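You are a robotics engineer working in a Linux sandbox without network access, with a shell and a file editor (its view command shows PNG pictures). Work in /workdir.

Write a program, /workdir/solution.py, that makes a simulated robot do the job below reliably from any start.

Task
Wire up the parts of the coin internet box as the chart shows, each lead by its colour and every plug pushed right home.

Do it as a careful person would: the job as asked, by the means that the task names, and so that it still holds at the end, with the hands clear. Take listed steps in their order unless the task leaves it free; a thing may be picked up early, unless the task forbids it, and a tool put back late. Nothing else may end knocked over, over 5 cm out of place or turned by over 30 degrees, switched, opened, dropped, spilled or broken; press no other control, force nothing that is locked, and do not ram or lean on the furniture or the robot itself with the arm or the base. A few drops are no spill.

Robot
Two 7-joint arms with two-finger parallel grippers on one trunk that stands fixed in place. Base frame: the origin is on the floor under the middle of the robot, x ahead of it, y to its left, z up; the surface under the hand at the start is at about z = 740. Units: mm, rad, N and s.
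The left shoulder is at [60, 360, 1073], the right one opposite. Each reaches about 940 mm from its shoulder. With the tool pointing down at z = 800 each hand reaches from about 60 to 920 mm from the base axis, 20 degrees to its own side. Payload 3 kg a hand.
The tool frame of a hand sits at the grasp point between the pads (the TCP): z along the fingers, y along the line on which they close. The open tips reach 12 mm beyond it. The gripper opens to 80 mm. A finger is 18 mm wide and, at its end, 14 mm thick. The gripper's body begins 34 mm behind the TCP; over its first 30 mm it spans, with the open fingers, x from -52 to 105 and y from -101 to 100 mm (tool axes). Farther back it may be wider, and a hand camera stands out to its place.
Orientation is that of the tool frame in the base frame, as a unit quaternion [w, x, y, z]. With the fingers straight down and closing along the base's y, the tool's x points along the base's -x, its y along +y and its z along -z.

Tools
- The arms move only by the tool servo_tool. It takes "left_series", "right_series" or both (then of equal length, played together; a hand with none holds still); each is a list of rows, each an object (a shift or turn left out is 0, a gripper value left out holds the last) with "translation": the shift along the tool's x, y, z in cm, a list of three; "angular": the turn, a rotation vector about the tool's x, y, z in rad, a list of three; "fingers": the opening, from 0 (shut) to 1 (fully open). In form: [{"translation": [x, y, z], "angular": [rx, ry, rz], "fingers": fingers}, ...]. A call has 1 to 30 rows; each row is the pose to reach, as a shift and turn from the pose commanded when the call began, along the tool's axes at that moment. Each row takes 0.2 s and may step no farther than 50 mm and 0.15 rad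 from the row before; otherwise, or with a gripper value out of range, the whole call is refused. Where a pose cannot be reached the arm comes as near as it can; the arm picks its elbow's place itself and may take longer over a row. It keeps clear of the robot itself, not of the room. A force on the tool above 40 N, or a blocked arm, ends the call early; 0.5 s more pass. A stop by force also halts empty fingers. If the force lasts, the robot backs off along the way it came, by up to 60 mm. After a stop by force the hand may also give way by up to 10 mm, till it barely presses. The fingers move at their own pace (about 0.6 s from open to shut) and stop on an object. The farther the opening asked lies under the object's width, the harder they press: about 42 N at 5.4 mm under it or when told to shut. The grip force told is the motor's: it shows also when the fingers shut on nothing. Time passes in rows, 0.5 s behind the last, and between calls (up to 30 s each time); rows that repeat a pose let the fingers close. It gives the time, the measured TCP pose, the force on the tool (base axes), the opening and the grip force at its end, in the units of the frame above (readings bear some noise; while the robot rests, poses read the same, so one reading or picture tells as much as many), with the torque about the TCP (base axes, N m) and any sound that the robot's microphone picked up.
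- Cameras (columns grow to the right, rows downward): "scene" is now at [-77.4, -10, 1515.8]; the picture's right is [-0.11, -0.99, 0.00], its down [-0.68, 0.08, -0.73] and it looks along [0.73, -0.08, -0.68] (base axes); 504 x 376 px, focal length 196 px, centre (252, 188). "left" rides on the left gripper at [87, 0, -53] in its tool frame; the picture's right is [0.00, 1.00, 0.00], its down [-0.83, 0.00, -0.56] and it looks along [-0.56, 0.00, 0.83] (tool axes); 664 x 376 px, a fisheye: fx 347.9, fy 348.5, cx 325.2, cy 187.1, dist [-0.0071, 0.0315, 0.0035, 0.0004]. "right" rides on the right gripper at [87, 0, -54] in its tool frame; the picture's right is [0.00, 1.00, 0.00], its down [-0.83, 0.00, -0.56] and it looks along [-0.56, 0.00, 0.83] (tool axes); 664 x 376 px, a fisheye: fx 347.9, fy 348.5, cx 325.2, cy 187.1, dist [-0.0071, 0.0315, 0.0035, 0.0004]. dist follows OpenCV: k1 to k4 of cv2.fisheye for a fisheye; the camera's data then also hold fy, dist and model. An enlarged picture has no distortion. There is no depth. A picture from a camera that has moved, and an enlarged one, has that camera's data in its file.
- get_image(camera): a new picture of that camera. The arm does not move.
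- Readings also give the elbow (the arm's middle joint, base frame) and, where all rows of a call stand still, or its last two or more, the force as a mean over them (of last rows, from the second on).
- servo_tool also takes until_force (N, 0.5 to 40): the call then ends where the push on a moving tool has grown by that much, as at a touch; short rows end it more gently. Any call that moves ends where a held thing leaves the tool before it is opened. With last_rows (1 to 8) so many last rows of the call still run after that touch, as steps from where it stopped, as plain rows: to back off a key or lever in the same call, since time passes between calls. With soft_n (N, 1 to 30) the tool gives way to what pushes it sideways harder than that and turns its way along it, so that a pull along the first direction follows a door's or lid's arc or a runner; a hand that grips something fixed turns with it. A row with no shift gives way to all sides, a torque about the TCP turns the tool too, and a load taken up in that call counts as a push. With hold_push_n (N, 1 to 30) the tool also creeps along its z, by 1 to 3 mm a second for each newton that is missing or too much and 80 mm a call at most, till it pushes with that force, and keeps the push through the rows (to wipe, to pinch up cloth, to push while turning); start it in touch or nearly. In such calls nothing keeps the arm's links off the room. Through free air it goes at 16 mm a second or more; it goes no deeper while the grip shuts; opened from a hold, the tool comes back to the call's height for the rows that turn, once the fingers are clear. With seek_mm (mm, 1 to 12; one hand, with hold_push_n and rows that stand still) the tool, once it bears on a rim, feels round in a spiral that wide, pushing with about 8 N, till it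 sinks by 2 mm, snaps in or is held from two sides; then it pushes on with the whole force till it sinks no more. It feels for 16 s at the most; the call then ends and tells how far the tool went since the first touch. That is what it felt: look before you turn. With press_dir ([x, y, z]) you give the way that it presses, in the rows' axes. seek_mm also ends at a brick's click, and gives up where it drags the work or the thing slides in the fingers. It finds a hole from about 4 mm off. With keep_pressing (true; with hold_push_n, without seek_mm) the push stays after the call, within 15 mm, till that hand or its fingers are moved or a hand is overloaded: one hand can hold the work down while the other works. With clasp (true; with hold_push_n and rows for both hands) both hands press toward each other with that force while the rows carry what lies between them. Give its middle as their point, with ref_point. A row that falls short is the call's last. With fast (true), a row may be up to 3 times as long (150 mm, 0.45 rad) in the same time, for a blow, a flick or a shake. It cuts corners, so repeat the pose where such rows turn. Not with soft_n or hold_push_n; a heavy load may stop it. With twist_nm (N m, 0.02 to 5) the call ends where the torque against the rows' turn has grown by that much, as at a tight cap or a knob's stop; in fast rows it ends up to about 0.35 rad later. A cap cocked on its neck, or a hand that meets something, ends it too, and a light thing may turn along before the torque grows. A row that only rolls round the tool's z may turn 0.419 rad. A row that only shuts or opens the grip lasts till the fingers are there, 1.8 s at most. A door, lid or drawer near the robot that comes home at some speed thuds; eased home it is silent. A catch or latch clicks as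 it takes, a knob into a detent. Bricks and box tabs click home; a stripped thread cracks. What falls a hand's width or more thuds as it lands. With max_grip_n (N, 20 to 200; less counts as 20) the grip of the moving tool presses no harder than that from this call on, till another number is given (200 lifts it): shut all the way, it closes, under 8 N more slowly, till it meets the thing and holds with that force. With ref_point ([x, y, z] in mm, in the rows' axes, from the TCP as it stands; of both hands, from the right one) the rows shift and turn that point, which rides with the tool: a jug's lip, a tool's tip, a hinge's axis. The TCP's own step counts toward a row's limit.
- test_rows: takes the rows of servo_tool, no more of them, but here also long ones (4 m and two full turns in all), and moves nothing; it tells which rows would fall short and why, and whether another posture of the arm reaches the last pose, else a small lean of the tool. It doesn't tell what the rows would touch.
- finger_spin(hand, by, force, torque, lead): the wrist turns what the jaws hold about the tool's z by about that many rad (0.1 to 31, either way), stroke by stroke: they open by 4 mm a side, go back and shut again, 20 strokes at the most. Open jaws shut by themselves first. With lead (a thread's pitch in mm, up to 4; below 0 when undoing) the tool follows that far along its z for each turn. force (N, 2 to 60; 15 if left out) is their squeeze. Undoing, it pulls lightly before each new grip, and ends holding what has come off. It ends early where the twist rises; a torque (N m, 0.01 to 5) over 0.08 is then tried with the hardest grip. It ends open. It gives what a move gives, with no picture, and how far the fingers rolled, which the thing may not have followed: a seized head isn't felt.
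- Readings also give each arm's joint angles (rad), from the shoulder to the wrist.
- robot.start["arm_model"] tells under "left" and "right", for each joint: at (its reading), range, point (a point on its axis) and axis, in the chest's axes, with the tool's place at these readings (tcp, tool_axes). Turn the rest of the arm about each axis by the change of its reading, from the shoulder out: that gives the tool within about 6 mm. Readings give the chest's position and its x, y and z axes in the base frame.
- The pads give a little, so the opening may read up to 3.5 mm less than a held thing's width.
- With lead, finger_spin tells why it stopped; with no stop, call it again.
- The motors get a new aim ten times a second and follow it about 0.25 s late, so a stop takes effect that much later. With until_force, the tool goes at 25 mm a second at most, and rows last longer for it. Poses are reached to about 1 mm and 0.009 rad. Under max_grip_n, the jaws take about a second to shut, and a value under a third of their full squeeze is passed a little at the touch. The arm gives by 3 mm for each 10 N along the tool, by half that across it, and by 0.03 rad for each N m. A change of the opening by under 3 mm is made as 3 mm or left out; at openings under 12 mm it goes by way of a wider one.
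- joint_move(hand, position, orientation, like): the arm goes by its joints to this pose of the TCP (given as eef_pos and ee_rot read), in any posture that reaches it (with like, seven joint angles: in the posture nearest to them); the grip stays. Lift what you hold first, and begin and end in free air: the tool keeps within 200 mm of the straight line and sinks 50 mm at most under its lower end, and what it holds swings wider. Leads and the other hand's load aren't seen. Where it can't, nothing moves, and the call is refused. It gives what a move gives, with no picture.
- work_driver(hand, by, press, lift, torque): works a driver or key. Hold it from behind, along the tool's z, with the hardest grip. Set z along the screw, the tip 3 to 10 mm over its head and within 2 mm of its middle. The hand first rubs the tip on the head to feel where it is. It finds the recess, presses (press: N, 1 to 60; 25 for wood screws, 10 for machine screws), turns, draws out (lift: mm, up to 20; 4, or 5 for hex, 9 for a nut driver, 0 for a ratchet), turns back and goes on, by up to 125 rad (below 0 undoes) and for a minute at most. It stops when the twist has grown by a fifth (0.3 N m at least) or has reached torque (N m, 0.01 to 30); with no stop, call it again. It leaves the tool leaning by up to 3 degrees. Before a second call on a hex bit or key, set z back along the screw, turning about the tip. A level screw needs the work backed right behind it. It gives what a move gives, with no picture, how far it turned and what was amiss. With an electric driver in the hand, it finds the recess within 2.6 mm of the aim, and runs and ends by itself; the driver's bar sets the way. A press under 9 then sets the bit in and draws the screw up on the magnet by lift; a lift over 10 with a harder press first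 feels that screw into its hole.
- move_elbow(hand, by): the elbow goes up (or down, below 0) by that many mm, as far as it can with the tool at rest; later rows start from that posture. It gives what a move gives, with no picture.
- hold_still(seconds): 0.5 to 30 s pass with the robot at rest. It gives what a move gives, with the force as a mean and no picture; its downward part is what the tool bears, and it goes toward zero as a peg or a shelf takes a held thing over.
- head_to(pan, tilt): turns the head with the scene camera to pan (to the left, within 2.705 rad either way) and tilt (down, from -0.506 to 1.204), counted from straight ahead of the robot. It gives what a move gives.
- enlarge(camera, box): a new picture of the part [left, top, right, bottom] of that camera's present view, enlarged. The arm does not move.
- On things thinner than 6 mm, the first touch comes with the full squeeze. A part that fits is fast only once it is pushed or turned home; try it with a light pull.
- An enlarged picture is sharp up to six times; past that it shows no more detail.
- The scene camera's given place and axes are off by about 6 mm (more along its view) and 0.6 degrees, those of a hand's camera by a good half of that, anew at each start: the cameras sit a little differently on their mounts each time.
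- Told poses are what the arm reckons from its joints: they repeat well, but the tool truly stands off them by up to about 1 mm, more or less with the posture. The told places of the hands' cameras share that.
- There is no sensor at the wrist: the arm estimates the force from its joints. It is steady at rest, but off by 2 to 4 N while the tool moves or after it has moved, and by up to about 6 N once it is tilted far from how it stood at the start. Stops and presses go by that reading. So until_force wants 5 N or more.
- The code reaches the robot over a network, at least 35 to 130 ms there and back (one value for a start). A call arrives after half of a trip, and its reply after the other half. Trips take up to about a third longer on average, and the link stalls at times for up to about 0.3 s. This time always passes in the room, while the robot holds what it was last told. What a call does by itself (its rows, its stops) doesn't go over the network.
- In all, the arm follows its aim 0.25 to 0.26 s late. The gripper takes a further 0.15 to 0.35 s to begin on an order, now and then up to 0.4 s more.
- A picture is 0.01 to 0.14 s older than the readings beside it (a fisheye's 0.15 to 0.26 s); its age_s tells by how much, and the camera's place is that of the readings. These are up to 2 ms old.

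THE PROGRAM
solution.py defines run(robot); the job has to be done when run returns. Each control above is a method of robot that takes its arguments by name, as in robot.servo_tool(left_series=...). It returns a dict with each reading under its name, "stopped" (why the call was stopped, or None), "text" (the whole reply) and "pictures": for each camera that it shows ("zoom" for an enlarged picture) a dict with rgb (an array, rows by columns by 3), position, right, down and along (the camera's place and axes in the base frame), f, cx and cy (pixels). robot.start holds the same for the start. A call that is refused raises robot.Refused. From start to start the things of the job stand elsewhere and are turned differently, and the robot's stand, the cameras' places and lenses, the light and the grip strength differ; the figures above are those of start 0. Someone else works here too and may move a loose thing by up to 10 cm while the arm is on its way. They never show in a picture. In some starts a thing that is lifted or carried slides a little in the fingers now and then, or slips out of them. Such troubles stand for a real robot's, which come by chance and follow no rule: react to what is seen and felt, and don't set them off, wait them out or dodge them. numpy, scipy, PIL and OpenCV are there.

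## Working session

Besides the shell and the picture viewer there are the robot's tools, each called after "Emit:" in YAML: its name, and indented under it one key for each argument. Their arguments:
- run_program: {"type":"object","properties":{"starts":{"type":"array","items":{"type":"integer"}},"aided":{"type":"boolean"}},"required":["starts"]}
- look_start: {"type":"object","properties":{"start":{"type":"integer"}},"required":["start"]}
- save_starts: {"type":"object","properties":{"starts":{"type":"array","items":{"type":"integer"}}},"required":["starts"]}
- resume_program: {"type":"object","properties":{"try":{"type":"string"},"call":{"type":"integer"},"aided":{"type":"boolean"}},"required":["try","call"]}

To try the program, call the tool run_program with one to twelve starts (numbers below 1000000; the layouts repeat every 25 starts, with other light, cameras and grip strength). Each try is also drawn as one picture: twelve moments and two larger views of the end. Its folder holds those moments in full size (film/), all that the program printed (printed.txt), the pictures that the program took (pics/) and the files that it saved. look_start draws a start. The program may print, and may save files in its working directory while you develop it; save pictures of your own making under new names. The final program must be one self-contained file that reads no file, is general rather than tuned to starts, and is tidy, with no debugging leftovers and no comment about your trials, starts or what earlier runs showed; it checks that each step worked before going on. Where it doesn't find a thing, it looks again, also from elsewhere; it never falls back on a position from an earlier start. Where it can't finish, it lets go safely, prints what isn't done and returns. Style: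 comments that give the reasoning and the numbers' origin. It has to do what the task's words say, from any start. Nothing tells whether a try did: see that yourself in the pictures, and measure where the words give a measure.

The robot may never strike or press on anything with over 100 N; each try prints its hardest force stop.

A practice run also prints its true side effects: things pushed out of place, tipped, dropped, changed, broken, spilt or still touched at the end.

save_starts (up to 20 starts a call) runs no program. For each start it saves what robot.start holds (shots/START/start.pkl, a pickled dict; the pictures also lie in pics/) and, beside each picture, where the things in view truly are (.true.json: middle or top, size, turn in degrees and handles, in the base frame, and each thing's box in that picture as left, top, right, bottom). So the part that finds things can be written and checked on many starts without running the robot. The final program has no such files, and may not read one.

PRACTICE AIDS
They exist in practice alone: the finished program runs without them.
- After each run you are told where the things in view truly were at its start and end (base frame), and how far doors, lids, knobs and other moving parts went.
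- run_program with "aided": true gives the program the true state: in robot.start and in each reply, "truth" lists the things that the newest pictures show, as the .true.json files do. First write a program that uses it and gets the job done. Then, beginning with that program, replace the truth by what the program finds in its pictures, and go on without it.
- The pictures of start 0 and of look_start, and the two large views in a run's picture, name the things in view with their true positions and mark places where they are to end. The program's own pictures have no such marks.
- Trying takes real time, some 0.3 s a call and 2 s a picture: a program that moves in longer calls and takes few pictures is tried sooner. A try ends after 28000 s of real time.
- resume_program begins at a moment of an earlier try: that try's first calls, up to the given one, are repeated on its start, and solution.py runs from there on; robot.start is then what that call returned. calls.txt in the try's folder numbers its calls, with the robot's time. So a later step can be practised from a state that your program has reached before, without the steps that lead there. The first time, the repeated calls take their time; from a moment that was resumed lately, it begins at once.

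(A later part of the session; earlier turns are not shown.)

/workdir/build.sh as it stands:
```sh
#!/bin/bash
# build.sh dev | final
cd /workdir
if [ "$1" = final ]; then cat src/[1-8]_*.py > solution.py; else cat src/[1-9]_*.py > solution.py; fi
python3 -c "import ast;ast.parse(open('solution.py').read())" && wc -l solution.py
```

```bash
cd /workdir && cat src/5_plan.py src/6_work.py src/9_dev.py
```

```text
# ------------------------------------------------------------------ planning

# action is "plug in" or "fetch"; goal is the socket, or the pose at which to let go.
Step = namedtuple("Step", "cost action plug hand pose opening goal")

MARGIN = 1.3  # least gap to anything fixed; the calibrated hand is good to under 1 mm
OPEN_X = -112.0  # from here outward the hand, 101 to each side, fits across any plug
CARRY = 62.0  # lift that takes a held plug over the seated ones, whose tops are at 50

# Side grips as (pitch, TCP behind the body's front, cost).  The hand leans so that it clears
# the boxes' faces, but beyond 33 its camera meets the table.  Only the steep grip clears the antenna.
SIDE_GRIPS = ((25, 18.0, 0.0), (28, 21.0, 0.3), (31, 23.8, 0.6))
# Heights of the pads' lowest edge: deep for a firm hold, or just over a loose cable.
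SIDE_HEIGHTS = ((2.8, 0.0), (4.8, 0.5))
# End-to-end pinches as (extra yaw, pitch, the pads' lowest edge short of the plug's axis, cost).
# The steeper ones reach nearer the boxes; the last turns the camera away over their tops.
PINCHES = ((0, 25, 3.5, 0.0), (0, 29, 3.5, 0.3), (0, 33, 3.5, 0.8), (0, 33, 5.0, 1.5), (0, 35, 6.0, 2.5),
           (180, -33, 4.0, 3.0), (180, -36, 5.5, 3.5))
PINCH_HEIGHT, PINCH_OPENING = 8.0, 64.0  # the pads pass over cables, and round a plug 52 long


def way_down(pose):
    """Waypoints to just over a grip, coming from the robot's side to stay off the boxes."""
    return [shifted(pose, x=-35, z=85), shifted(pose, x=-6, z=32), shifted(pose, z=15)]


def way_up(pose):
    return way_down(pose)[::-1]


def way_to_socket(pose, ready):
    """From a side grip on the table to the pose ready in front of a socket.

    The hand turns to face the boxes while it is still far enough out to do so.
    """
    over = np.r_[min(pose[0] - 6, OPEN_X - 8), pose[1], pose[2] + CARRY, pose[3:]]
    facing = np.r_[-95.0, ready[1], pose[2] + CARRY, ready[3:]]
    return [shifted(pose, z=15), shifted(pose, x=-6, z=32), over, facing, shifted(ready, x=-8, z=8), ready]


def holding_at(hold, place, pitch):
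    """The pose that puts the middle of a held plug (hold: in tool axes) at place, facing the boxes."""
    return pose_with(hold, place, 0.0, pitch)


def hold_of(step):
    """Where the middle of the plug is in the tool once the jaws have centred it."""
    return (step.plug.place - step.pose[:3]) @ tool_axes(step.pose) * (1, 0, 1)


class Planner:
    """Chooses the next step.  Costs are in no unit: about 1 is a slight drawback."""

    def __init__(self, arms):
        self.arms, self.failures = arms, []

    def fits(self, pose, opening, plugs):
        return all(self.arms.clearance(at, opening, plugs) >= MARGIN for at in (pose, *way_down(pose)[1:]))

    def blame(self, step):
        """Makes what has just failed dearer, so that something else gets its turn."""
        return sum(2.0 + 4.0 * (failed.hand == step.hand and np.abs(failed.pose - step.pose).max() < 2.5)
                   for failed in self.failures
                   if failed.action == step.action and np.linalg.norm(failed.plug.place - step.plug.place) < 12)

    def socket_for(self, plug, table):
        """A lead's left plug goes to its left socket, so that the cable doesn't cross itself."""
        sockets = [socket for socket in table.open if (socket.colour, socket.kind) == (plug.colour, plug.kind)]
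        twins = [other for other in table.plugs if other is not plug and (other.colour, other.kind) == (plug.colour, plug.kind)]
        if twins:
            return sockets[0] if plug.place[1] > twins[0].place[1] else sockets[-1]
        return min(sockets, key=lambda socket: abs(socket.y - plug.place[1]))

    def side_grips(self, plug, socket, hands):
        """Ways to take a plug by its sides, camera behind it, for that socket."""
        for hand, askew, (pitch, back, lean_cost), (height, height_cost) in itertools.product(
                hands, (0, 12, -12, 24, -24), SIDE_GRIPS, SIDE_HEIGHTS):
            # The jaws square up a plug that lies askew, about the middle of the pads' touch.
            yaw = wrapped(plug.heading + askew, -58 * SIDE[hand])
            touch = plug.place + turn(plug.heading)[:, 0] * (HALF_BODY - back + 3)
            pose = pose_with(PAD_EDGE, (0, 0, height), yaw, pitch)
            pose[:2] = (touch - 3 * turn(yaw)[:, 0])[:2]
            step = Step(lean_cost + height_cost + (askew / 20) ** 2, "plug in", plug, hand, pose, None, socket)
            strain = self.arms.strain(hand, pose) + self.arms.strain(hand, self.home_pose(step))
            for room, room_cost in ((16, 0.0), (8, 0.6)):
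                opening = plug.kind.width + room + 30 * abs(np.sin(np.radians(askew)))
                if np.isfinite(strain):
                    yield step._replace(cost=step.cost + room_cost + strain, opening=opening)

    @staticmethod
    def home_pose(step):
        return holding_at(hold_of(step), seated(step.goal).place, step.pose[4])

    def can_plug_in(self, step, plugs):
        return (self.fits(step.pose, step.opening, plugs)
                and self.arms.clearance(self.home_pose(step), step.plug.kind.width + 8) >= MARGIN)

    def plug_in(self, plug, table, hands=HANDS):
        """The best way to plug it in straight from where it lies, or None."""
        best = None
        for step in sorted(self.side_grips(plug, self.socket_for(plug, table), hands), key=lambda step: step.cost):
            if best and step.cost >= best.cost:
                break
            cost = (step.cost + self.blame(step) + table.clutter(step.pose, step.opening)
                    + table.clutter(step.pose, plug.kind.width + 4) / 2)
            if (not best or cost < best.cost) and self.can_plug_in(step, table.plugs):
                best = step._replace(cost=cost)
        return best

    def out_of_reach(self, plug, socket):
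        """Whether the boxes or the arms' range forbid a side grip, other leads aside."""
        return not any(self.can_plug_in(step, ()) for step in self.side_grips(plug, socket, HANDS)
                       if step.pose[0] + 101 * abs(np.sin(np.radians(step.pose[3]))) < 25)

    def pinches(self, plug, hands):
        """Ways to take a plug end to end: the hand then lies along the boxes."""
        for hand, side, askew, (flip, pitch, short, cost) in itertools.product(
                hands, (90, -90), (0, 7, -7, 14, -14), PINCHES):
            lean = plug.heading + side
            edge = (*(plug.place - short * turn(lean)[:, 0])[:2], PINCH_HEIGHT)
            pose = pose_with(PAD_EDGE * (np.sign(pitch), 1, 1), edge, wrapped(lean + askew + flip, -58 * SIDE[hand]), pitch)
            cost += (askew / 10) ** 2 + self.arms.strain(hand, pose) + (abs(wrapped(lean)) / 90) ** 2
            if np.isfinite(cost):
                yield Step(cost, "fetch", plug, hand, pose, PINCH_OPENING, None)

    def anchor(self, plug):
        """Where the far end of the plug's cable is fixed, or None while it is loose."""
        if plug.colour == "grey":
            return GREY_OUTLET
        ends = [socket for socket in self.arms.seated if socket.colour == plug.colour]
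        return np.array([-2 * HALF_BODY - RELIEF, ends[0].y, SOCKET_Z]) if ends else None

    def resting_place(self, step, table):
        """The step with the best pose to put its plug down at, or None.

        That is a bare spot near by from which a side grip works.  The plug is turned
        somewhat toward the boxes, because its cable turns it back when it is let go.
        """
        plug, others = step.plug, [other for other in table.plugs if other is not step.plug]
        socket, anchor = self.socket_for(plug, table), self.anchor(plug)
        heading = np.clip(plug.heading, -68, 68) if abs(plug.heading) < 120 else np.sign(plug.heading) * (abs(plug.heading) - 55)
        forward, left = turn(heading)[:, 0], turn(heading)[:, 1]
        span = np.clip(socket.y - plug.place[1], -400, 400)
        spots = np.array([(x, y, plug.place[2]) for x in np.arange(OPEN_X, table.edge + 35, -8)
                          for y in plug.place[1] + np.arange(min(span, 0) - 80, max(span, 0) + 81, 10)])
        under = np.array([forward * a + left * b for a in (-30, -15, 0, 15, 28) for b in (-14, 0, 14)])
        room = table.room[table.cells(spots[:, None] + under)]
        costs = (np.linalg.norm(spots - plug.place, axis=1) / 60 + 0.25 * np.clip(8 - room, 0, 8).mean(1) * 4
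                 + np.clip(table.edge + 70 - spots[:, 0], 0, None) / 15)
        for other in others:
            costs += np.clip(65 - np.linalg.norm(spots - other.place, axis=1), 0, None) / 8
        if anchor is not None:
            backs = spots - (HALF_BODY + RELIEF) * forward
            costs[np.linalg.norm(backs - anchor, axis=1) > CABLE_LENGTH[plug.colour] - 25] = np.inf
        costs[np.linalg.norm(spots - plug.place, axis=1) < 25] = np.inf
        swing = heading - plug.heading
        for index in np.argsort(costs)[:150]:
            goal = np.r_[spots[index] + turn(swing) @ (step.pose[:3] - plug.place), step.pose[3] + swing, step.pose[4]]
            strain = self.arms.strain(step.hand, goal)
            settled = Plug(plug.colour, plug.kind, spots[index], heading + np.sign(heading) * 12)
            if (np.isfinite(costs[index] + strain) and self.fits(goal, step.opening, others)
                    and not self.out_of_reach(settled, socket)):
                return step._replace(cost=step.cost + strain + costs[index] / 2, goal=goal)
        return None

    def fetch(self, plug, table, hands=HANDS):
        """The best way to carry it out into the open, or None."""
        steps = [step._replace(cost=step.cost + self.blame(step) + table.clutter(step.pose, step.opening))
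                 for step in self.pinches(plug, hands) if self.arms.clearance(step.pose, step.opening) >= MARGIN]
        steps = (step for step in sorted(steps, key=lambda step: step.cost) if self.fits(step.pose, step.opening, table.plugs))
        for step in itertools.islice(steps, 6):
            step = self.resting_place(step, table)
            if step:
                return step
        return None

    def choose(self, table):
        """The cheapest step of all, or None."""
        ranked = []
        for plug in table.plugs:
            if plug.place[0] < table.edge + 8:
                continue
            step, socket = self.plug_in(plug, table), self.socket_for(plug, table)
            stuck = step is None and self.out_of_reach(plug, socket)
            if step:
                # The long yellow lead goes last, since its loop would cover others.  Of a lead's
                # two ends, the one that has farther to go is first: that leaves the other slack.
                ranked.append((10 + step.cost + 8 * plug.covered + 3 * (plug.colour == "yellow")
                               - abs(socket.y - plug.place[1]) / 150 - 2 * (self.anchor(plug) is not None), step))
            if stuck or not step or step.cost > 5:
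                # Plugs by the boxes are fetched before anything is plugged in over them.
                step = self.fetch(plug, table)
                if step:
                    ranked.append(((0 if stuck else 16) + step.cost + 8 * plug.covered, step))
        return min(ranked, key=lambda pair: pair[0])[1] if ranked else None


# ---------------------------------------------------------------- the steps

PUSHES = (3.5, 6.0, 8.5, 10.5)  # mm past home; arm and pads give 1 mm to 3.3 N, so 12 to 35 N


def other(hand):
    return HANDS[1 - HANDS.index(hand)]


def parked(arms, hand):
    """High up before its own shoulder, out of the other arm's way."""
    return np.r_[-230.0, arms.shoulder(hand)[1] + 70 * SIDE[hand], 400.0, 0.0, -20.0]


def look_closer(arms, table, step):
    """The step's plug, measured again from near by on the way to it."""
    plug, hand = step.plug, step.hand
    x = min(plug.place[0] - 60, -135)
    arms.move({hand: [camera_at((x, plug.place[1], 290), -12)], other(hand): [parked(arms, other(hand))]}, rest=True)
    colours = table.read(table_sheet(arms.look(hand, plug.place, 70), plug.place, (130, 130)), arms)
    again = fit_plug(colours, plug.colour, plug.kind, plug.place, [plug.heading])
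    if again.match < 0.7 * plug.match or np.linalg.norm(again.place - plug.place) > 7:
        raise Setback(f"the {plug.colour} plug is no longer where it was")
    return again


def take(arms, step, force):
    """Comes down round the plug, feeling its way, and shuts.  Returns the opening."""
    hand = step.hand
    above = way_down(step.pose)
    turned = np.r_[min(above[0][0], OPEN_X - 25), above[0][1], above[0][2] + 60, above[0][3:]]
    arms.move({hand: [turned, *above]}, step.opening)
    if arms.move({hand: [step.pose]}, until_force=TOUCH) and arms.tool(hand)[0][2] > step.pose[2] + 2.5:
        raise Setback(f"the fingers landed on something by the {step.plug.colour} plug")
    return arms.grip(hand, 0, force)


def put_down(arms, hand, pose, opening):
    """Lowers what the hand holds till it touches the table, lets go and rises."""
    arms.move({hand: [shifted(pose, z=0.5)]}, until_force=TOUCH)
    arms.grip(hand, opening)
    arms.move({hand: [shifted(arms.pose(hand), z=25)]})


def fetch(arms, step):
    hand, plug = step.hand, step.plug
    # A light grip is enough here.  It reads 27 on the body, or up to 52 on tip and cone.
    if take(arms, step, 20) < 20:
        raise Setback(f"the pinch missed the {plug.colour} plug")
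    lift = 26  # over other plugs, and no more: the cable drags whatever lies on it
    out = shifted(step.pose, x=-12, z=lift)
    if step.pose[0] > -60:  # straight out first; turning takes room
        out = [shifted(step.pose, x=-3, z=12), out, shifted(step.pose, x=-55 - step.pose[0] - 10, z=lift)]
    else:
        out = [shifted(step.pose, z=15), out]
    arms.move({hand: [*out, shifted(step.goal, z=lift), shifted(step.goal, z=9)]})
    put_down(arms, hand, step.goal, step.opening)


def push_home(arms, hand, home):
    """Pushes the held plug from just before its socket till the latch is heard."""
    def short_of_home():
        return home[0] - arms.tool(hand)[0][0]

    def latched():
        return "snap" in str(arms.reading.get("heard", "")) and short_of_home() < 3

    arms.servo({hand: list(np.linspace(arms.pose(hand), shifted(home, x=1.5), 6)[1:])}, until_force=9)
    if not latched() and short_of_home() > 3.5:
        # The tip is on the rim: let the arm feel round for the hole.
        forward = arms.tool(hand)[1][0]
        arms.servo({hand: [arms.pose(hand)] * 5}, hold_push_n=14, seek_mm=5, press_dir=forward.tolist())
        if not latched() and short_of_home() > 5:
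            return False
    line = np.r_[home[0], arms.pose(hand)[1:]]
    for depth in PUSHES:
        if latched():
            break
        if arms.servo({hand: list(np.linspace(arms.pose(hand), shifted(line, x=depth), 4)[1:])}):
            break
    done = latched()
    # Take the push off before the jaws open, or the hand would spring into the box.
    arms.servo({hand: [np.r_[min(arms.tool(hand)[0][0], home[0] + 1.5) - 0.5, line[1:]]] * 2})
    return done


def plug_in(arms, step):
    hand, plug, socket = step.hand, step.plug, step.goal
    width = take(arms, step, 200)
    if abs(width + 0.8 - plug.kind.width) > 1.3:  # the pads give 0.8
        raise Setback(f"the grip on the {plug.colour} plug reads {width:.1f} mm")
    hold, pitch = hold_of(step._replace(pose=arms.pose(hand))), step.pose[4]
    place = seated(socket).place
    # With the plug 13 under the socket and its tip 6 off the face, one picture shows both.
    ready = holding_at(hold, place - (plug.kind.tip + 6, 0, 13), pitch)
    arms.move({hand: way_to_socket(arms.pose(hand), ready)}, rest=True)
    view = arms.look(hand, place - (20, 0, 6), 24)
    hole = find_socket(view, socket, (3, 3))
    print("hole", None if hole is None else np.round(hole - (0, socket.y, SOCKET_Z), 2), "hold", hold.round(1))
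    if hole is not None:
        place = place + hole - (0, socket.y, SOCKET_Z)
    home = holding_at(hold, place, pitch)
    arms.move({hand: [shifted(home, x=-plug.kind.tip - 4)]})
    if not push_home(arms, hand, home):
        arms.servo({hand: list(np.linspace(arms.pose(hand), shifted(arms.pose(hand), x=-25), 6)[1:])})
        raise Setback(f"the {plug.colour} plug did not latch in {socket.name}")
    arms.seated.add(socket)
    arms.grip(hand, plug.kind.width + 10)
    pose = arms.pose(hand)
    arms.move({hand: [shifted(pose, x=-3, z=14), shifted(pose, x=-25, z=40)]}, but=socket)


def withdraw(arms, hand):
    """Brings both hands back to where they overlook the table."""
    pose = arms.pose(hand)
    up = [np.r_[min(pose[0] - 10, OPEN_X - 25), pose[1], max(pose[2], 210), pose[3:]]]
    if pose[2] < 50:
        up = [shifted(pose, z=12), shifted(pose, x=-10, z=35), *up]
    arms.move({hand: [*up, survey_pose(hand)], other(hand): [arms.pose(other(hand)), survey_pose(other(hand))]}, rest=True)


def let_go(arms, table, step):
    """After a setback: lays down whatever the hand still holds, and opens it."""
    hand, pose = step.hand, arms.pose(step.hand)
    if arms.reading[f"{hand}_gripper_force"] < 5:
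        return
    if pose[2] > step.pose[2] + 8 and arms.opening(hand) > 2:
        rest = np.r_[min(pose[0], OPEN_X), pose[1], step.pose[2], pose[3:]]
        arms.move({hand: [np.r_[rest[:2], pose[2:]], shifted(rest, z=min(16, pose[2] - rest[2]))]})
        put_down(arms, hand, rest, step.opening)
    else:
        arms.grip(hand, step.opening)


def run(robot):
    arms = Arms(robot)
    calibrate(arms)
    planner, edge = Planner(arms), None
    arms.move({hand: [survey_pose(hand)] for hand in HANDS}, rest=True)
    for _ in range(30):
        if len(arms.seated) == len(SOCKETS):
            break
        table = Table(arms, edge)
        edge = table.edge
        step = planner.choose(table)
        if step is None:
            break
        try:
            again = look_closer(arms, table, step)
            table.plugs[table.plugs.index(step.plug)] = again
            step = (planner.plug_in if step.action == "plug in" else planner.fetch)(again, table, [step.hand]) or step._replace(goal=None)
            print(step.action, step.plug.colour, step.hand, step.plug.place.round(), round(step.plug.heading), step.pose.round(), round(step.cost, 1), np.round(step.goal) if step.action == "fetch" and step.goal is not None else "")
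            if step.goal is None:
                raise Setback("no grip on a closer look")
            goal = planner.home_pose(step) if step.action == "plug in" else step.goal
            if not arms.can_follow(step.hand, [way_down(step.pose)[0], step.pose, shifted(goal, x=-30, z=20), goal]):
                raise Setback("out of the arm's reach")
            (plug_in if step.action == "plug in" else fetch)(arms, step)
        except Setback as setback:
            print("Setback:", setback)
            planner.failures.append(step)
            let_go(arms, table, step)
        withdraw(arms, step.hand)
    print("not plugged in:", [socket.name for socket in SOCKETS if socket not in arms.seated])


# ---- dev wrapper (not in the final file)
import pickle as _pk, time as _t, traceback as _tb
_LOG = open('log.txt', 'w'); _echo = print; _PICS = []; _T0 = _t.time()
def print(*a): _echo(f'[{_N[0]}]', *a, file=_LOG, flush=True)
_N = [0]; _TRUTH = [None]; _ARMS = [None]
class _Proxy:
    def __init__(s, r): s._r = r; s.start = r.start; s.Refused = r.Refused
    def __getattr__(s, name):
        f = getattr(s._r, name)
        def g(**k):
            r = f(**k); _N[0] += 1
            if 'truth' in r and name == 'enlarge': _TRUTH[0] = r['truth']
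            if name == 'test_rows':
                if 'short' in r['text']: print('   test:', r['text'][:230])
            elif name != 'enlarge':
                h = [x[:-7] for x in k if x.endswith('_series')] or [k.get('hand', 'left')]
                o = {a: b for a, b in k.items() if not a.endswith('_series') and a != 'press_dir'}
                n = len(k.get(h[0] + '_series', []))
                a = _ARMS[0]; p = (np.array(r[h[0] + '_eef_pos']) - a.origin) @ turn(a.yaw)
                print('   .', name[:5], h[0][0] * len(h), n, o or '', p.round(1).tolist(), 'F', r[h[0] + '_contact_force'], 'o', r[h[0] + '_opening'], r.get('heard') or '', (r['stopped'] or '')[:110], 't', r['clock'], 'J', np.round(r[h[0] + '_joint angles'][4:], 1).tolist())
            return r
        return g
_ai = Arms.__init__
def _init(s, r): _ai(s, r); _ARMS[0] = s
Arms.__init__ = _init
_look = Arms.look
def _look2(s, hand, target, span):
    v = _look(s, hand, target, span)
    p = {k: v.picture[k] for k in ('f', 'cx', 'cy')}
    _PICS.append(dict(n=_N[0], hand=hand, target=np.array(target, float), span=span, pic=p, jpg=None, eye=v.eye, axes=v.axes, tool=s.tool(hand), opening=s.opening(hand), origin=s.origin.copy(), yaw=s.yaw, seated=[k.name for k in s.seated], truth=_TRUTH[0], mount=s.mount[hand].copy()))
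    return v
Arms.look = _look2
_ti = Table.__init__
def _ti2(s, *a, **k):
    _ti(s, *a, **k)
    print('TABLE', ' '.join(f"{p.colour[0]}{'U' if p.kind == USB else ''}({p.place[0]:.0f},{p.place[1]:.0f}|{p.heading:.0f}|{p.match:.1f})" for p in sorted(s.plugs, key=lambda p: (p.colour, p.place[1]))), 'MISSING' * (len(s.plugs) < len(s.open)))
Table.__init__ = _ti2
_cal = calibrate
def calibrate(arms):
    _cal(arms); print('CAL', arms.origin.round(1), round(arms.yaw, 2), arms.mount['left'].round(1), arms.mount['right'].round(1))
_run = run
def run(robot):
    try: _run(_Proxy(robot))
    except BaseException:
        print(_tb.format_exc()); _echo('CRASH', _tb.format_exc()[-200:])
    finally:
        print('real', round(_t.time() - _T0)); _pk.dump(_PICS, open('log.pkl', 'wb'))
```

```bash
cd /workdir && ./build.sh dev && ls runs | tail -20 && cat dev/lib.py && cat dev/t_plan.py && nproc
```

```text
1193 solution.py
011_start0
011_start7
012_start0
012_start2
012_start24
012_start3
012_start4
012_start8
013_start0
013_start1
013_start10
013_start11
013_start2
013_start3
013_start4
013_start5
013_start6
013_start7
013_start8
013_start9
import sys,glob,types,pickle,time,numpy as np,cv2
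from PIL import Image
def module():
    m=types.ModuleType('sol'); exec(compile(''.join(open(f).read() for f in sorted(glob.glob('/workdir/src/[1-8]_*.py'))),'/workdir/solution.py','exec'),m.__dict__); return m
S=module()
def q2R(q): return S.Rotation.from_quat([*q[1:],q[0]]).as_matrix()
def save(a,n='dev/t.png'): Image.fromarray(np.clip(a,0,255).astype('uint8')).save(n)
from lib import *
MM=pickle.load(open('dev/mount_eef.pkl','rb'))
class R: pass
for s in range(12):
    D=pickle.load(open(f'runs/013_start{s}/log.pkl','rb'));L=D['L'];O=np.array([790,D['y0'],740.])
    r=R();r.start=L[9]['read'];a=S.Arms(r);a.origin=O;a.fixtures=S.FIXTURES
    def view(l):
        h=l['cam'];m=MM[2*s+(h=='right')].copy();m[3:]=np.degrees(m[3:]/100)
        return S.View(l['pic'],*S.camera_pose(np.array(l['read'][h+'_eef_pos'])-O,q2R(l['read'][h+'_ee_rot']),m))
    it=iter((10,9,13,12));a.look=lambda *k:view(L[next(it)])
    t0=time.time();T=S.Table(a);t1=time.time();P=S.Planner(a);st=P.choose(T);print(s,T.edge,round(t1-t0,1),round(time.time()-t1,1),st.action,st.plug.colour)
    if s in map(int,sys.argv[1:]):
      for p in T.plugs:
        i=P.plug_in(p,T);f=None if i else P.fetch(p,T);k=i or f
        print('   ',p.colour,p.place.round()[:2],round(p.heading),'NONE' if not k else (k.action,k.hand,round(k.cost,1),k.pose.round().tolist(),round(k.opening),f and f.goal.round().tolist()))
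    else: print('    none:',[(p.colour,p.place.round()[:2].tolist()) for p in T.plugs if not(P.plug_in(p,T) or P.fetch(p,T))])
2
```

Emit:
run_program:
  starts: [0,1,3,4]
  aided: true

```text
start 0: the program ran to its end; ended at 265 s after 158 calls; force stops 1, the hardest at 49 N; side effects: piso red lead a is still touched; piso red lead is still touched; picture: runs/014_start0/film.png
truly, at the start (base frame, mm): blue lead middle [683.0, 119.0, 743.0]; blue plug middle [681.0, 287.0, 746.0], turned 1.0 degrees; blue plug middle [685.0, -48.0, 746.0], turned -179.0 degrees; yellow lead middle [625.0, -140.0, 742.0]; yellow plug middle [634.0, 157.0, 746.0], turned -2.0 degrees; yellow plug middle [615.0, -438.0, 746.0], turned 178.0 degrees; white lead middle [761.0, -274.0, 743.0]; white plug middle [749.0, -120.0, 746.0], turned 9.0 degrees; white plug middle [766.0, -429.0, 746.0], turned -177.0 degrees; red lead middle [734.0, -385.0, 743.0]; red plug middle [752.0, -230.0, 746.0], turned -6.0 degrees; red plug middle [713.0, -539.0, 746.0], turned 172.0 degrees; grey lead middle [738.0, 184.0, 746.0]; grey plug middle [748.0, 28.0, 746.0], turned 180.0 degrees
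truly, at the end (base frame, mm): blue lead middle [686.0, 120.0, 743.0]; blue plug middle [681.0, 287.0, 746.0], turned 1.0 degrees; blue plug middle [685.0, -48.0, 746.0], turned -179.0 degrees; yellow lead middle [622.0, -140.0, 742.0]; yellow plug middle [634.0, 157.0, 746.0], turned -2.0 degrees; yellow plug middle [615.0, -438.0, 746.0], turned 178.0 degrees; white lead middle [719.0, -184.0, 823.0]; white plug middle [774.0, -95.0, 784.0], turned 24.0 degrees; white plug middle [774.0, -199.0, 785.0], turned -84.0 degrees; red lead middle [700.0, -274.0, 855.0]; red plug middle [671.0, -273.0, 940.0], turned -145.0 degrees; red plug middle [775.0, -368.0, 783.0], turned -96.0 degrees; grey lead middle [709.0, 185.0, 747.0]; grey plug middle [657.0, 33.0, 746.0], turned 164.0 degrees
CRASH e Setback(stopped)
<run_path>.Setback: stopped in row 7 (right hand): the force on the tool passed its limit at 49 N (the readings are from after the stop); the commanded pose is now the measured one

start 1: the program ran to its end; ended at 600 s after 339 calls; force stops 1, the hardest at 43 N; side effects: none; picture: runs/014_start1/film.png
truly, at the start (base frame, mm): blue lead middle [628.0, 33.0, 743.0]; blue plug middle [658.0, 198.0, 746.0], turned -9.0 degrees; blue plug middle [602.0, -132.0, 746.0], turned 173.0 degrees; yellow lead middle [622.0, -298.0, 742.0]; yellow plug middle [634.0, -1.0, 746.0], turned -7.0 degrees; yellow plug middle [618.0, -596.0, 746.0], turned 179.0 degrees; white lead middle [711.0, -209.0, 743.0]; white plug middle [687.0, -55.0, 746.0], turned 8.0 degrees; white plug middle [735.0, -363.0, 746.0], turned -172.0 degrees; red lead middle [745.0, -445.0, 743.0]; red plug middle [772.0, -292.0, 746.0], turned -10.0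 degrees; red plug middle [718.0, -599.0, 746.0], turned 170.0 degrees; grey lead middle [743.0, 136.0, 746.0]; grey plug middle [755.0, -19.0, 746.0], turned 175.0 degrees
truly, at the end (base frame, mm): blue lead middle [693.0, 33.0, 771.0]; blue plug middle [777.0, 115.0, 783.0], turned -90.0 degrees; blue plug middle [777.0, -39.0, 783.0], turned -90.0 degrees; yellow lead middle [657.0, -291.0, 757.0]; yellow plug middle [777.0, -91.0, 783.0], turned -89.0 degrees; yellow plug middle [777.0, -480.0, 783.0], turned -90.0 degrees; white lead middle [693.0, -200.0, 773.0]; white plug middle [776.0, -143.0, 783.0], turned -90.0 degrees; white plug middle [775.0, -247.0, 784.0], turned -90.0 degrees; red lead middle [702.0, -335.0, 771.0]; red plug middle [775.0, -303.0, 783.0], turned -89.0 degrees; red plug middle [774.0, -419.0, 782.0], turned -93.0 degrees; grey lead middle [732.0, 127.0, 758.0]; grey plug middle [777.0, 13.0, 783.0], turned -90.0 degrees

start 3: the program ran to its end; ended at 495 s after 303 calls; force stops 1, the hardest at 40 N; side effects: piso white lead b is still touched; picture: runs/014_start3/film.png
truly, at the start (base frame, mm): blue lead middle [657.0, 154.0, 743.0]; blue plug middle [637.0, 321.0, 746.0], turned 7.0 degrees; blue plug middle [676.0, -12.0, 746.0], turned -173.0 degrees; yellow lead middle [628.0, -108.0, 742.0]; yellow plug middle [648.0, 188.0, 746.0], turned -4.0 degrees; yellow plug middle [608.0, -405.0, 746.0], turned 176.0 degrees; white lead middle [719.0, -158.0, 743.0]; white plug middle [724.0, -3.0, 746.0], turned -3.0 degrees; white plug middle [713.0, -313.0, 746.0], turned 176.0 degrees; red lead middle [691.0, -276.0, 743.0]; red plug middle [647.0, -127.0, 746.0], turned 17.0 degrees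; red plug middle [742.0, -423.0, 746.0], turned -160.0 degrees; grey lead middle [727.0, 256.0, 746.0]; grey plug middle [743.0, 111.0, 746.0], turned -178.0 degrees
truly, at the end (base frame, mm): blue lead middle [693.0, 135.0, 770.0]; blue plug middle [777.0, 216.0, 783.0], turned -92.0 degrees; blue plug middle [777.0, 61.0, 783.0], turned -90.0 degrees; yellow lead middle [628.0, -108.0, 742.0]; yellow plug middle [643.0, 188.0, 746.0], turned 3.0 degrees; yellow plug middle [608.0, -405.0, 746.0], turned 176.0 degrees; white lead middle [685.0, -122.0, 761.0]; white plug middle [776.0, -43.0, 783.0], turned -89.0 degrees; white plug middle [693.0, -154.0, 763.0], turned -87.0 degrees; red lead middle [699.0, -239.0, 767.0]; red plug middle [774.0, -203.0, 783.0], turned -91.0 degrees; red plug middle [776.0, -319.0, 783.0], turned -92.0 degrees; grey lead middle [732.0, 228.0, 760.0]; grey plug middle [777.0, 113.0, 784.0], turned -90.0 degrees; wiring chart middle [1062.0, -96.0, 908.0], turned -107.0 degrees
CRASH , in move
    self.follow_up(hand)
    ~~~~~~~~~~~~~~^^^^^^
  File "solution.py", line 588, in follow_up
    raise Setback(f"the {hand} hand fell short")
<run_path>.Setback: the right hand fell short

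start 4: the program ran to its end; ended at 24 s after 23 calls; force stops 0; side effects: none; picture: runs/014_start4/film.png
truly, at the start (base frame, mm): blue lead middle [769.0, 56.0, 743.0]; blue plug middle [766.0, 224.0, 746.0], turned 1.0 degrees; blue plug middle [771.0, -111.0, 746.0], turned -179.0 degrees; yellow lead middle [601.0, -225.0, 742.0]; yellow plug middle [600.0, 72.0, 746.0], turned 0.0 degrees; yellow plug middle [602.0, -523.0, 746.0], turned -180.0 degrees; white lead middle [722.0, -354.0, 743.0]; white plug middle [682.0, -203.0, 746.0], turned 14.0 degrees; white plug middle [762.0, -504.0, 746.0], turned -166.0 degrees; red lead middle [644.0, -446.0, 743.0]; red plug middle [651.0, -290.0, 746.0], turned -3.0 degrees; red plug middle [637.0, -601.0, 746.0], turned 177.0 degrees; grey lead middle [737.0, 53.0, 746.0]; grey plug middle [712.0, -109.0, 746.0], turned -178.0 degrees
truly, at the end (base frame, mm): blue lead middle [769.0, 56.0, 743.0]; blue plug middle [766.0, 224.0, 746.0], turned 1.0 degrees; blue plug middle [771.0, -111.0, 746.0], turned -179.0 degrees; yellow lead middle [601.0, -225.0, 742.0]; yellow plug middle [600.0, 72.0, 746.0], turned 0.0 degrees; yellow plug middle [602.0, -523.0, 746.0], turned -180.0 degrees; white lead middle [722.0, -354.0, 743.0]; white plug middle [682.0, -203.0, 746.0], turned 14.0 degrees; white plug middle [762.0, -504.0, 746.0], turned -166.0 degrees; red lead middle [644.0, -446.0, 743.0]; red plug middle [651.0, -290.0, 746.0], turned -3.0 degrees; red plug middle [637.0, -601.0, 746.0], turned 177.0 degrees; grey lead middle [737.0, 53.0, 746.0]; grey plug middle [712.0, -109.0, 746.0], turned -178.0 degrees
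CRASH , in move
    self.follow_up(hand)
    ~~~~~~~~~~~~~~^^^^^^
  File "solution.py", line 588, in follow_up
    raise Setback(f"the {hand} hand fell short")
<run_path>.Setback: the right hand fell short
```

```bash
cd /workdir && for s in 0 1 3 4; do echo == $s; grep -v '^\[[0-9]*\]    \.' runs/014_start$s/log.txt | cut -c1-260 | grep -v '^  ' ; done
```

```text
== 0
[16] CAL [789.4 -15.2 739.5] 0.02 [ 0.4  4.3  5.5 -0.5 -0.1  0.2] [ 1.   2.4  0.1 -0.1 -0.1  0. ]
[21] TABLE b(-105,-32|-89|1.1) b(-108,300|92|1.1) g(-42,44|-90|0.9) r(-76,-524|-98|0.9) r(-37,-215|83|1.0) wU(-23,-415|-87|1.1) w(-40,-105|99|1.0) y(-174,-421|-91|1.1) y(-156,170|88|1.2) 
[23] fetch white right [ -39. -104.    6.] 98 [ -40. -104.   23.    8.   25.] 0.8 [-112. -114.   23.  -22.   25.]
[36] TABLE b(-105,-32|-89|1.1) b(-108,300|90|1.1) g(-42,44|-90|0.9) r(-77,-524|-98|0.9) r(-38,-216|84|1.0) wU(-29,-405|-69|1.0) w(-112,-113|82|1.0) y(-175,-422|-92|1.1) y(-156,170|88|1.1) 
[38] fetch red right [ -37. -215.    6.] 83 [ -37. -215.   23.   -7.   25.] 1.1 [-144. -228.   23.  -22.   25.]
[51] TABLE b(-104,-31|-89|1.1) b(-107,300|90|1.1) g(-41,45|-90|0.9) r(-77,-521|-85|0.9) r(-140,-217|88|1.0) wU(-60,-400|-45|1.0) w(-112,-116|78|0.9) y(-174,-421|-91|1.1) y(-155,170|87|1.1) 
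[53] fetch grey left [-41.  46.   6.] -90 [-42.  46.  23.   0.  25.] 1.8 [-136.   46.   23.   22.   25.]
[66] TABLE b(-105,-32|-90|1.1) b(-108,300|90|1.1) g(-132,49|-105|0.8) r(-76,-520|-85|0.9) r(-141,-216|89|1.0) wU(-60,-399|-45|1.0) w(-112,-116|78|1.0) y(-174,-420|-91|1.1) y(-156,170|87|1.2) 
[68] plug in white right [ -60. -400.    6.] -47 [ -65. -395.   18.  -35.   28.] 0.7 
[74] hole [ 0.  -0.1  0. ] hold [-0.7 -0.  13.4]
[85] TABLE b(-105,-32|-90|1.1) b(-108,300|90|1.1) g(-132,49|-105|0.9) r(-76,-521|-82|0.9) r(-150,-221|124|1.0) w(-112,-120|70|1.0) y(-174,-422|-91|1.1) y(-156,170|88|1.2) 
[87] plug in white right [-112. -120.    6.] 71 [-114. -124.   17.   59.   25.] 0.4 
[93] hole [ 0.  -0.1  0.1] hold [ 1.2  0.  12.2]
[105] TABLE b(-105,-32|-90|1.1) b(-108,300|90|1.1) g(-132,49|-105|0.8) r(-86,-432|-84|1.0) r(-140,-124|107|0.9) y(-174,-422|-92|1.1) y(-156,170|87|1.2) 
[107] fetch red right [ -86. -431.    6.] -82 [ -87. -431.   23.    8.   25.] 0.2 [-112. -441.   23.   22.   25.]
[120] TABLE b(-105,-32|-90|1.1) b(-108,300|90|1.1) g(-132,49|-105|0.8) r(-108,-439|-84|1.0) r(-134,-130|103|0.9) y(-174,-422|-91|1.1) y(-156,170|88|1.1) 
[122] plug in red right [-109. -439.    6.] -83 [-109. -435.   17.  -83.   25.] 0.0 
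[128] hole [ 0.   0.3 -0.3] hold [ 1.2  0.  12.2]
[141] TABLE b(-105,-32|-89|1.1) b(-108,300|90|1.1) g(-132,49|-105|0.8) r(-138,-122|102|0.9) y(-174,-422|-92|1.1) y(-156,170|88|1.1) 
[143] plug in red right [-138. -122.    6.] 102 [-136. -126.   19.  126.   25.] 2.2 
[149] hole [ 0.  -0.2 -0.1] hold [ 2.1 -0.  14. ]
[153] Setback: the red plug did not latch in POWER UNIT 12V
[158] Traceback (most recent call last):
<run_path>.Setback: stopped in row 7 (right hand): the force on the tool passed its limit at 49 N (the readings are from after the stop); the commanded pose is now the measured one

[158] real 474
== 1
[16] CAL [789.9 -64.9 739.9] -0.05 [-3.  -2.9  5.   0.1 -0.1 -0.3] [ 0.8 -2.8 -4.9  0.2 -0.3  0.1]
[21] TABLE b(-186,-65|-97|1.1) b(-131,261|80|1.2) g(-33,48|-94|0.9) r(-71,-533|-100|0.9) r(-17,-226|79|1.0) wU(-54,-298|-81|1.1) w(-101,8|99|0.9) y(-170,-528|-90|0.9) y(-155,60|83|1.0) 
[23] fetch white right [ -54. -298.    6.] -81 [ -54. -298.   23.    9.   25.] 0.5 [-112. -298.   23.   22.   25.]
[36] TABLE b(-186,-64|-97|1.1) b(-131,261|80|1.1) g(-33,48|-95|0.9) r(-71,-532|-101|0.9) r(-17,-226|79|1.0) wU(-108,-301|-78|1.1) w(-102,6|80|0.9) y(-171,-528|-90|1.0) y(-155,61|83|1.1) 
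[37] Setback: the left hand fell short
[42] TABLE b(-186,-65|-98|1.1) b(-131,260|80|1.1) g(-33,48|-94|0.9) r(-71,-532|-101|0.9) r(-17,-226|79|1.0) wU(-108,-301|-78|1.1) w(-102,5|80|0.9) y(-171,-528|-90|1.0) y(-155,61|83|1.1) 
[44] fetch grey right [-34.  48.   6.] -94 [-34.  49.  23.  -4.  25.] 2.9 [-112.  108.   23.   22.   25.]
[57] TABLE b(-186,-66|-97|1.1) b(-132,261|78|1.1) g(-119,81|-104|0.9) r(-70,-533|-101|0.9) r(-16,-226|79|1.0) wU(-107,-301|-78|1.1) w(-102,5|80|0.9) y(-170,-528|-90|0.9) y(-156,60|83|1.1) 
[59] fetch red right [ -17. -227.    6.] 79 [ -20. -226.   23.  176.  -33.] 5.3 [-115. -197.   23.  165.  -33.]
[73] TABLE b(-186,-65|-97|1.1) b(-132,261|78|1.1) g(-119,81|-104|0.9) r(-76,-503|-75|1.0) r(-108,-197|77|1.0) wU(-108,-301|-79|0.8) w(-102,5|80|0.9) y(-171,-528|-90|1.0) y(-156,60|83|1.0) 
[75] fetch red right [ -76. -503.    6.] -75 [ -76. -503.   23.   15.   25.] 0.3 [-112. -493.   23.   22.   25.]
[88] TABLE b(-186,-65|-98|1.1) b(-132,260|78|1.1) g(-119,81|-104|0.9) r(-110,-495|-75|1.0) r(-106,-192|80|1.0) wU(-107,-302|-79|0.9) w(-102,5|80|0.9) y(-170,-529|-90|0.9) y(-155,61|83|1.0) 
[90] plug in grey left [-119.   82.    6.] -103 [-118.   86.   17. -103.   25.] 0.6 
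[96] hole [ 0.   0.  -0.2] hold [ 1.1 -0.  12.2]
[107] TABLE b(-186,-65|-97|1.1) b(-132,262|78|1.1) r(-110,-494|-74|1.0) r(-106,-190|80|1.0) wU(-107,-300|-79|0.9) w(-102,6|80|0.9) y(-170,-527|-90|0.9) y(-156,60|83|1.1) 
[109] plug in red right [-111. -496.    6.] -73 [-112. -492.   17.  -73.   25.] 0.0 
[115] hole [0. 0. 0.] hold [ 1.3 -0.  12.2]
[128] TABLE b(-186,-65|-97|1.1) b(-132,261|79|1.2) r(-110,-176|49|1.0) wU(-107,-301|-78|1.1) w(-102,6|81|0.9) y(-170,-528|-90|1.0) y(-156,60|83|1.1) 
[130] plug in white right [-108. -302.    6.] -78 [-109. -298.   17.  -78.   25.] 0.0 
[135] Setback: stopped in row 8 (right hand): the held thing left the tool; the commanded pose is now the measured one
[141] TABLE b(-186,-65|-97|1.1) b(-132,262|78|1.2) r(-114,-173|53|1.0) wU(-116,-307|-84|1.1) w(-102,1|80|0.9) y(-171,-528|-90|0.9) y(-156,60|83|1.1) 
[143] plug in red right [-114. -173.    6.] 53 [-118. -179.   20.   65.   28.] 1.7 
[149] hole [ 0.  -0.2  0. ] hold [ 0.3 -0.  15.3]
[158] Setback: the red plug did not latch in POWER UNIT 12V
[167] TABLE b(-186,-65|-97|1.1) b(-131,261|78|1.2) r(-107,-222|31|1.0) wU(-115,-308|-85|1.1) w(-102,0|79|0.9) y(-170,-528|-90|0.9) y(-155,60|83|1.0) 
[169] plug in red right [-107. -222.    6.] 34 [-111. -223.   17.   10.   25.] 1.4 
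[175] hole [ 0.  -0.1 -0.3] hold [ 1.2  0.  12. ]
[182] Setback: the right hand fell short
[187] TABLE b(-186,-65|-97|1.1) b(-132,261|79|1.2) wU(-114,-308|-85|1.1) w(-102,0|79|0.9) y(-170,-528|-90|0.9) y(-155,60|83|1.0) 
[189] plug in white right [-103.    2.    6.] 80 [-104.   -2.   17.   80.   25.] 0.0 
[195] hole [ 0.  -0.2 -0.3] hold [ 1.2  0.  12.1]
[206] TABLE b(-186,-65|-98|1.1) b(-132,262|78|1.2) wU(-118,-304|-70|1.0) y(-170,-528|-90|0.9) y(-155,61|83|1.0) 
[208] plug in blue left [-132.  262.    6.] 79 [-135.  252.   18.   67.   31.] 1.0 
[214] hole [ 0.   0.  -0.2] hold [-2.5  0.  14.6]
[225] TABLE b(-188,-56|-97|1.1) wU(-118,-304|-71|1.0) y(-171,-528|-90|0.9) y(-155,60|82|1.0) 
[227] plug in blue left [-187.  -56.    6.] -96 [-187.  -52.   19.  -96.   25.] 1.7 
[233] hole [0.  0.2 0.1] hold [ 1.9 -0.  13.6]
[246] TABLE wU(-118,-304|-71|1.0) y(-170,-527|-90|0.9) y(-155,62|83|1.0) 
[248] plug in white right [-118. -305.    6.] -71 [-119. -301.   19.  -83.   25.] 3.8 
[253] Setback: stopped in row 18 (right hand): the force on the tool passed its limit at 43 N (the readings are from after the stop); the commanded pose is now the measured one
[262] TABLE wU(-105,-306|-71|1.1) y(-170,-528|-90|0.9) y(-155,60|83|1.1) 
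[264] plug in white right [-105. -307.    6.] -71 [-105. -303.   19.  -83.   25.] 4.5 
[270] hole [ 0.  -0.1  0.1] hold [ 1.6  0.  13.9]
[281] TABLE y(-170,-528|-90|0.9) y(-155,60|83|1.1) 
[283] plug in yellow right [-171. -529.    6.] -90 [-171. -525.   17.  -90.   25.] 0.0 
[289] hole [ 0.   0.1 -0.2] hold [ 1.  -0.  11.7]
[301] TABLE y(-155,58|85|1.0) 
[303] plug in yellow right [-156.   58.    6.] 86 [-157.   48.   18.   74.   31.] 1.3 
[309] hole [ 0.  -0.4  0.2] hold [-2.2  0.  14.8]
[313] Setback: the yellow plug did not latch in TIMER NET
[322] TABLE y(-98,-20|21|0.8) 
[324] plug in yellow right [-100.  -19.    6.] 21 [-103.  -20.   17.   21.   25.] 0.0 
[330] hole [ 0.  -0.2  0. ] hold [ 1.   0.  11.5]
[339] not plugged in: []
[339] real 1008
== 3
[16] CAL [788.7  35.3 739.2] 0.18 [-2.6 -0.1  2.2  0.  -0.1 -0.2] [-2.5 -0.4 -7.5 -0.2  0.1  0.4]
[21] TABLE b(-115,-43|-84|1.1) b(-153,286|97|1.1) g(-48,79|-87|0.9) r(-48,-458|-69|1.0) r(-141,-162|107|0.9) wU(-76,-349|-94|1.1) w(-68,-38|86|0.9) y(-182,-438|-94|1.1) y(-143,153|85|1.1) 
[23] fetch white right [ -77. -348.    6.] -94 [ -78. -348.   23.   -4.   25.] 0.5 [-120. -369.   23.   22.   25.]
[36] TABLE b(-116,-44|-84|1.1) b(-154,285|96|1.1) g(-48,78|-88|0.9) r(-48,-457|-70|1.0) r(-142,-161|106|0.9) wU(-76,-350|-94|1.1) w(-68,-38|87|0.9) y(-182,-438|-94|1.1) y(-143,153|85|1.1) 
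[38] fetch white right [ -77. -350.    6.] -94 [ -77. -350.   23.   -4.   25.] 0.5 [-120. -370.   23.   22.   25.]
[51] TABLE b(-116,-43|-84|1.1) b(-154,285|96|1.1) g(-49,78|-88|0.9) r(-48,-457|-70|1.0) r(-142,-161|106|0.9) wU(-116,-374|-81|1.1) w(-74,-73|65|1.0) y(-182,-438|-94|1.1) y(-144,152|85|1.1) 
[53] fetch red right [ -48. -457.    6.] -70 [ -48. -457.   23.   20.   25.] 0.6 [-112. -457.   23.   22.   25.]
[66] TABLE b(-116,-43|-83|1.1) b(-154,285|97|1.1) g(-48,79|-88|0.9) r(-107,-465|-78|1.0) r(-142,-162|107|0.9) wU(-116,-374|-81|1.1) w(-74,-72|65|1.0) y(-182,-438|-94|1.1) y(-143,153|86|1.2) 
[68] fetch grey left [-47.  78.   6.] -88 [-47.  78.  23.   2.  25.] 0.9 [-112.   78.   23.   22.   25.]
[81] TABLE b(-115,-43|-84|1.1) b(-154,285|96|1.1) g(-110,81|-103|0.9) r(-107,-465|-78|1.0) r(-142,-162|107|0.9) wU(-117,-374|-81|1.1) w(-75,-72|67|1.0) y(-182,-438|-94|1.1) y(-143,153|85|1.2) 
[83] plug in red right [-106. -465.    6.] -77 [-107. -461.   17.  -77.   25.] 0.0 
[89] hole [0.  0.5 0.6] hold [ 1.2 -0.  12.1]
[101] TABLE b(-115,-44|-84|1.1) b(-154,284|96|1.1) g(-110,81|-102|0.9) r(-138,-161|94|0.9) wU(-117,-373|-79|1.0) w(-76,-72|64|1.0) y(-182,-438|-94|1.1) y(-144,152|85|1.2) 
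[103] plug in red right [-138. -161.    6.] 93 [-138. -165.   19.   93.   25.] 2.2 
[109] hole [0.  0.3 0.5] hold [ 2.3  0.  14. ]
[120] TABLE b(-115,-44|-83|1.1) b(-154,285|97|1.1) g(-110,81|-103|0.9) wU(-135,-374|-100|1.1) w(-80,-90|105|1.0) y(-182,-437|-94|1.1) y(-143,152|85|1.2) 
[121] Setback: the left hand fell short
[126] TABLE b(-114,-43|-84|1.1) b(-153,285|97|1.1) g(-109,81|-103|0.9) wU(-136,-373|-101|1.1) w(-81,-90|106|1.0) y(-182,-437|-94|1.1) y(-142,153|85|1.2) 
[128] fetch white right [-80. -91.   6.] 106 [-81. -91.  23.  16.  25.] 2.5 [-112. -111.   23.  -22.   25.]
[141] TABLE b(-114,-43|-83|1.1) b(-152,285|97|1.1) g(-108,81|-103|0.9) wU(-142,-374|-105|1.1) w(-97,-100|112|1.0) y(-182,-437|-94|1.1) y(-142,153|85|1.2) 
[142] Setback: the left hand fell short
[147] TABLE b(-116,-43|-84|1.1) b(-154,285|97|1.1) g(-110,82|-103|0.9) wU(-142,-374|-105|1.1) w(-97,-101|112|1.0) y(-182,-438|-94|1.1) y(-144,153|86|1.2) 
[149] fetch white right [ -97. -101.    6.] 112 [-102. -103.   23.   36.   35.] 6.8 
[149] Setback: no grip on a closer look
[154] TABLE b(-115,-44|-84|1.1) b(-154,285|96|1.1) g(-110,81|-103|0.9) wU(-142,-374|-106|1.1) w(-96,-101|112|1.0) y(-182,-438|-93|1.1) y(-143,153|85|1.2) 
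[156] plug in grey left [-108.   81.    6.] -103 [-108.   85.   17.  -91.   25.] 1.2 
[162] hole [ 0.  -0.7  0.2] hold [ 1.1 -0.  12.2]
[166] Setback: the grey plug did not latch in TIMER COIN
[175] TABLE b(-116,-43|-83|1.1) b(-154,284|96|1.1) g(-106,79|-45|1.0) wU(-141,-374|-106|1.1) w(-96,-100|112|1.0) y(-182,-438|-94|1.1) y(-143,152|86|1.1) 
[177] plug in blue left [-115.  -45.    6.] -83 [-115.  -41.   17.  -83.   25.] 0.6 
[183] hole [ 0.  -0.6 -0.2] hold [ 0.9 -0.  11.7]
[194] TABLE b(-152,278|95|1.1) g(-104,78|-46|1.0) wU(-142,-374|-105|1.1) w(-96,-101|112|1.0) y(-182,-438|-93|1.1) y(-142,152|85|1.2) 
[195] Setback: the left hand fell short
[200] TABLE b(-152,280|95|1.1) g(-106,79|-45|1.0) wU(-142,-374|-105|1.1) w(-96,-100|112|1.0) y(-182,-438|-93|1.1) y(-143,153|86|1.2) 
[202] fetch white right [ -96. -100.    6.] 112 [ -97. -101.   23.   22.   25.] 6.5 [-112.  -80.   23.  -22.   25.]
[215] TABLE b(-152,280|95|1.2) g(-106,79|-45|0.9) wU(-144,-366|-108|1.1) w(-100,-82|102|1.0) y(-181,-437|-93|1.1) y(-143,153|85|1.2) 
[217] fetch white left [-101.  -83.    6.] 102 [-101.  -83.   23.   12.   25.] 0.7 [-112.  -23.   23.  -22.   25.]
[230] TABLE b(-152,279|95|1.1) g(-105,79|-46|0.9) wU(-145,-334|-111|1.1) w(-110,-28|78|0.9) y(-181,-438|-93|1.1) y(-143,152|85|1.2) 
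[232] plug in blue left [-150.  278.    6.] 95 [-151.  269.   18.   71.   31.] 2.0 
[238] hole [ 0.  -0.7  0. ] hold [-2.1  0.  14.4]
[249] TABLE g(-105,79|-45|1.0) wU(-145,-334|-111|1.1) w(-110,-28|79|0.9) y(-181,-438|-93|1.1) y(-149,153|93|1.2) 
[251] plug in white right [-106.  -30.    6.] 79 [-107.  -33.   17.   79.   25.] 0.0 
[257] hole [ 0.  -0.3  0.3] hold [ 1.1 -0.  12. ]
[269] TABLE g(-106,80|-45|1.0) wU(-146,-328|-114|1.1) y(-182,-438|-94|1.1) y(-148,153|93|1.2) 
[271] plug in grey left [-103.   78.    6.] -45 [-106.   81.   17.  -45.   25.] 2.0 
[277] hole [ 0.  -0.6  0.1] hold [ 1.4  0.  12.2]
[290] TABLE wU(-146,-328|-114|1.1) y(-182,-438|-94|1.1) y(-148,153|92|1.2) 
[292] plug in white right [-146. -328.    6.] -114 [-145. -321.   20.  -90.   28.] 4.2 
[298] hole [ 0.  -0.3  0.5] hold [ 0.7 -0.  15.1]
[302] Setback: the white plug did not latch in POWER UNIT 5V
[303] Traceback (most recent call last):
<run_path>.Setback: the white plug did not latch in POWER UNIT 5V

During handling of the above exception, another exception occurred:

Traceback (most recent call last):
<run_path>.Setback: the right hand fell short

[303] real 874
== 4
[16] CAL [ 789.2 -115.3  739.8] -0.02 [ 1.4 -1.2 -2.5 -0.1 -0.1 -0.2] [ 0.5 -2.1 -0.4  0.3  0.  -0. ]
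[21] TABLE b(-17,5|-90|1.1) b(-23,336|90|1.1) g(-77,8|-88|0.9) r(-152,-487|-93|1.0) r(-138,-176|87|1.0) wU(-28,-391|-76|1.1) w(-108,-90|105|1.0) y(-187,-407|-89|1.1) y(-189,185|90|1.2) 
[22] Setback: the left hand fell short
[23] Traceback (most recent call last):
<run_path>.Setback: the right hand fell short

[23] real 35
```

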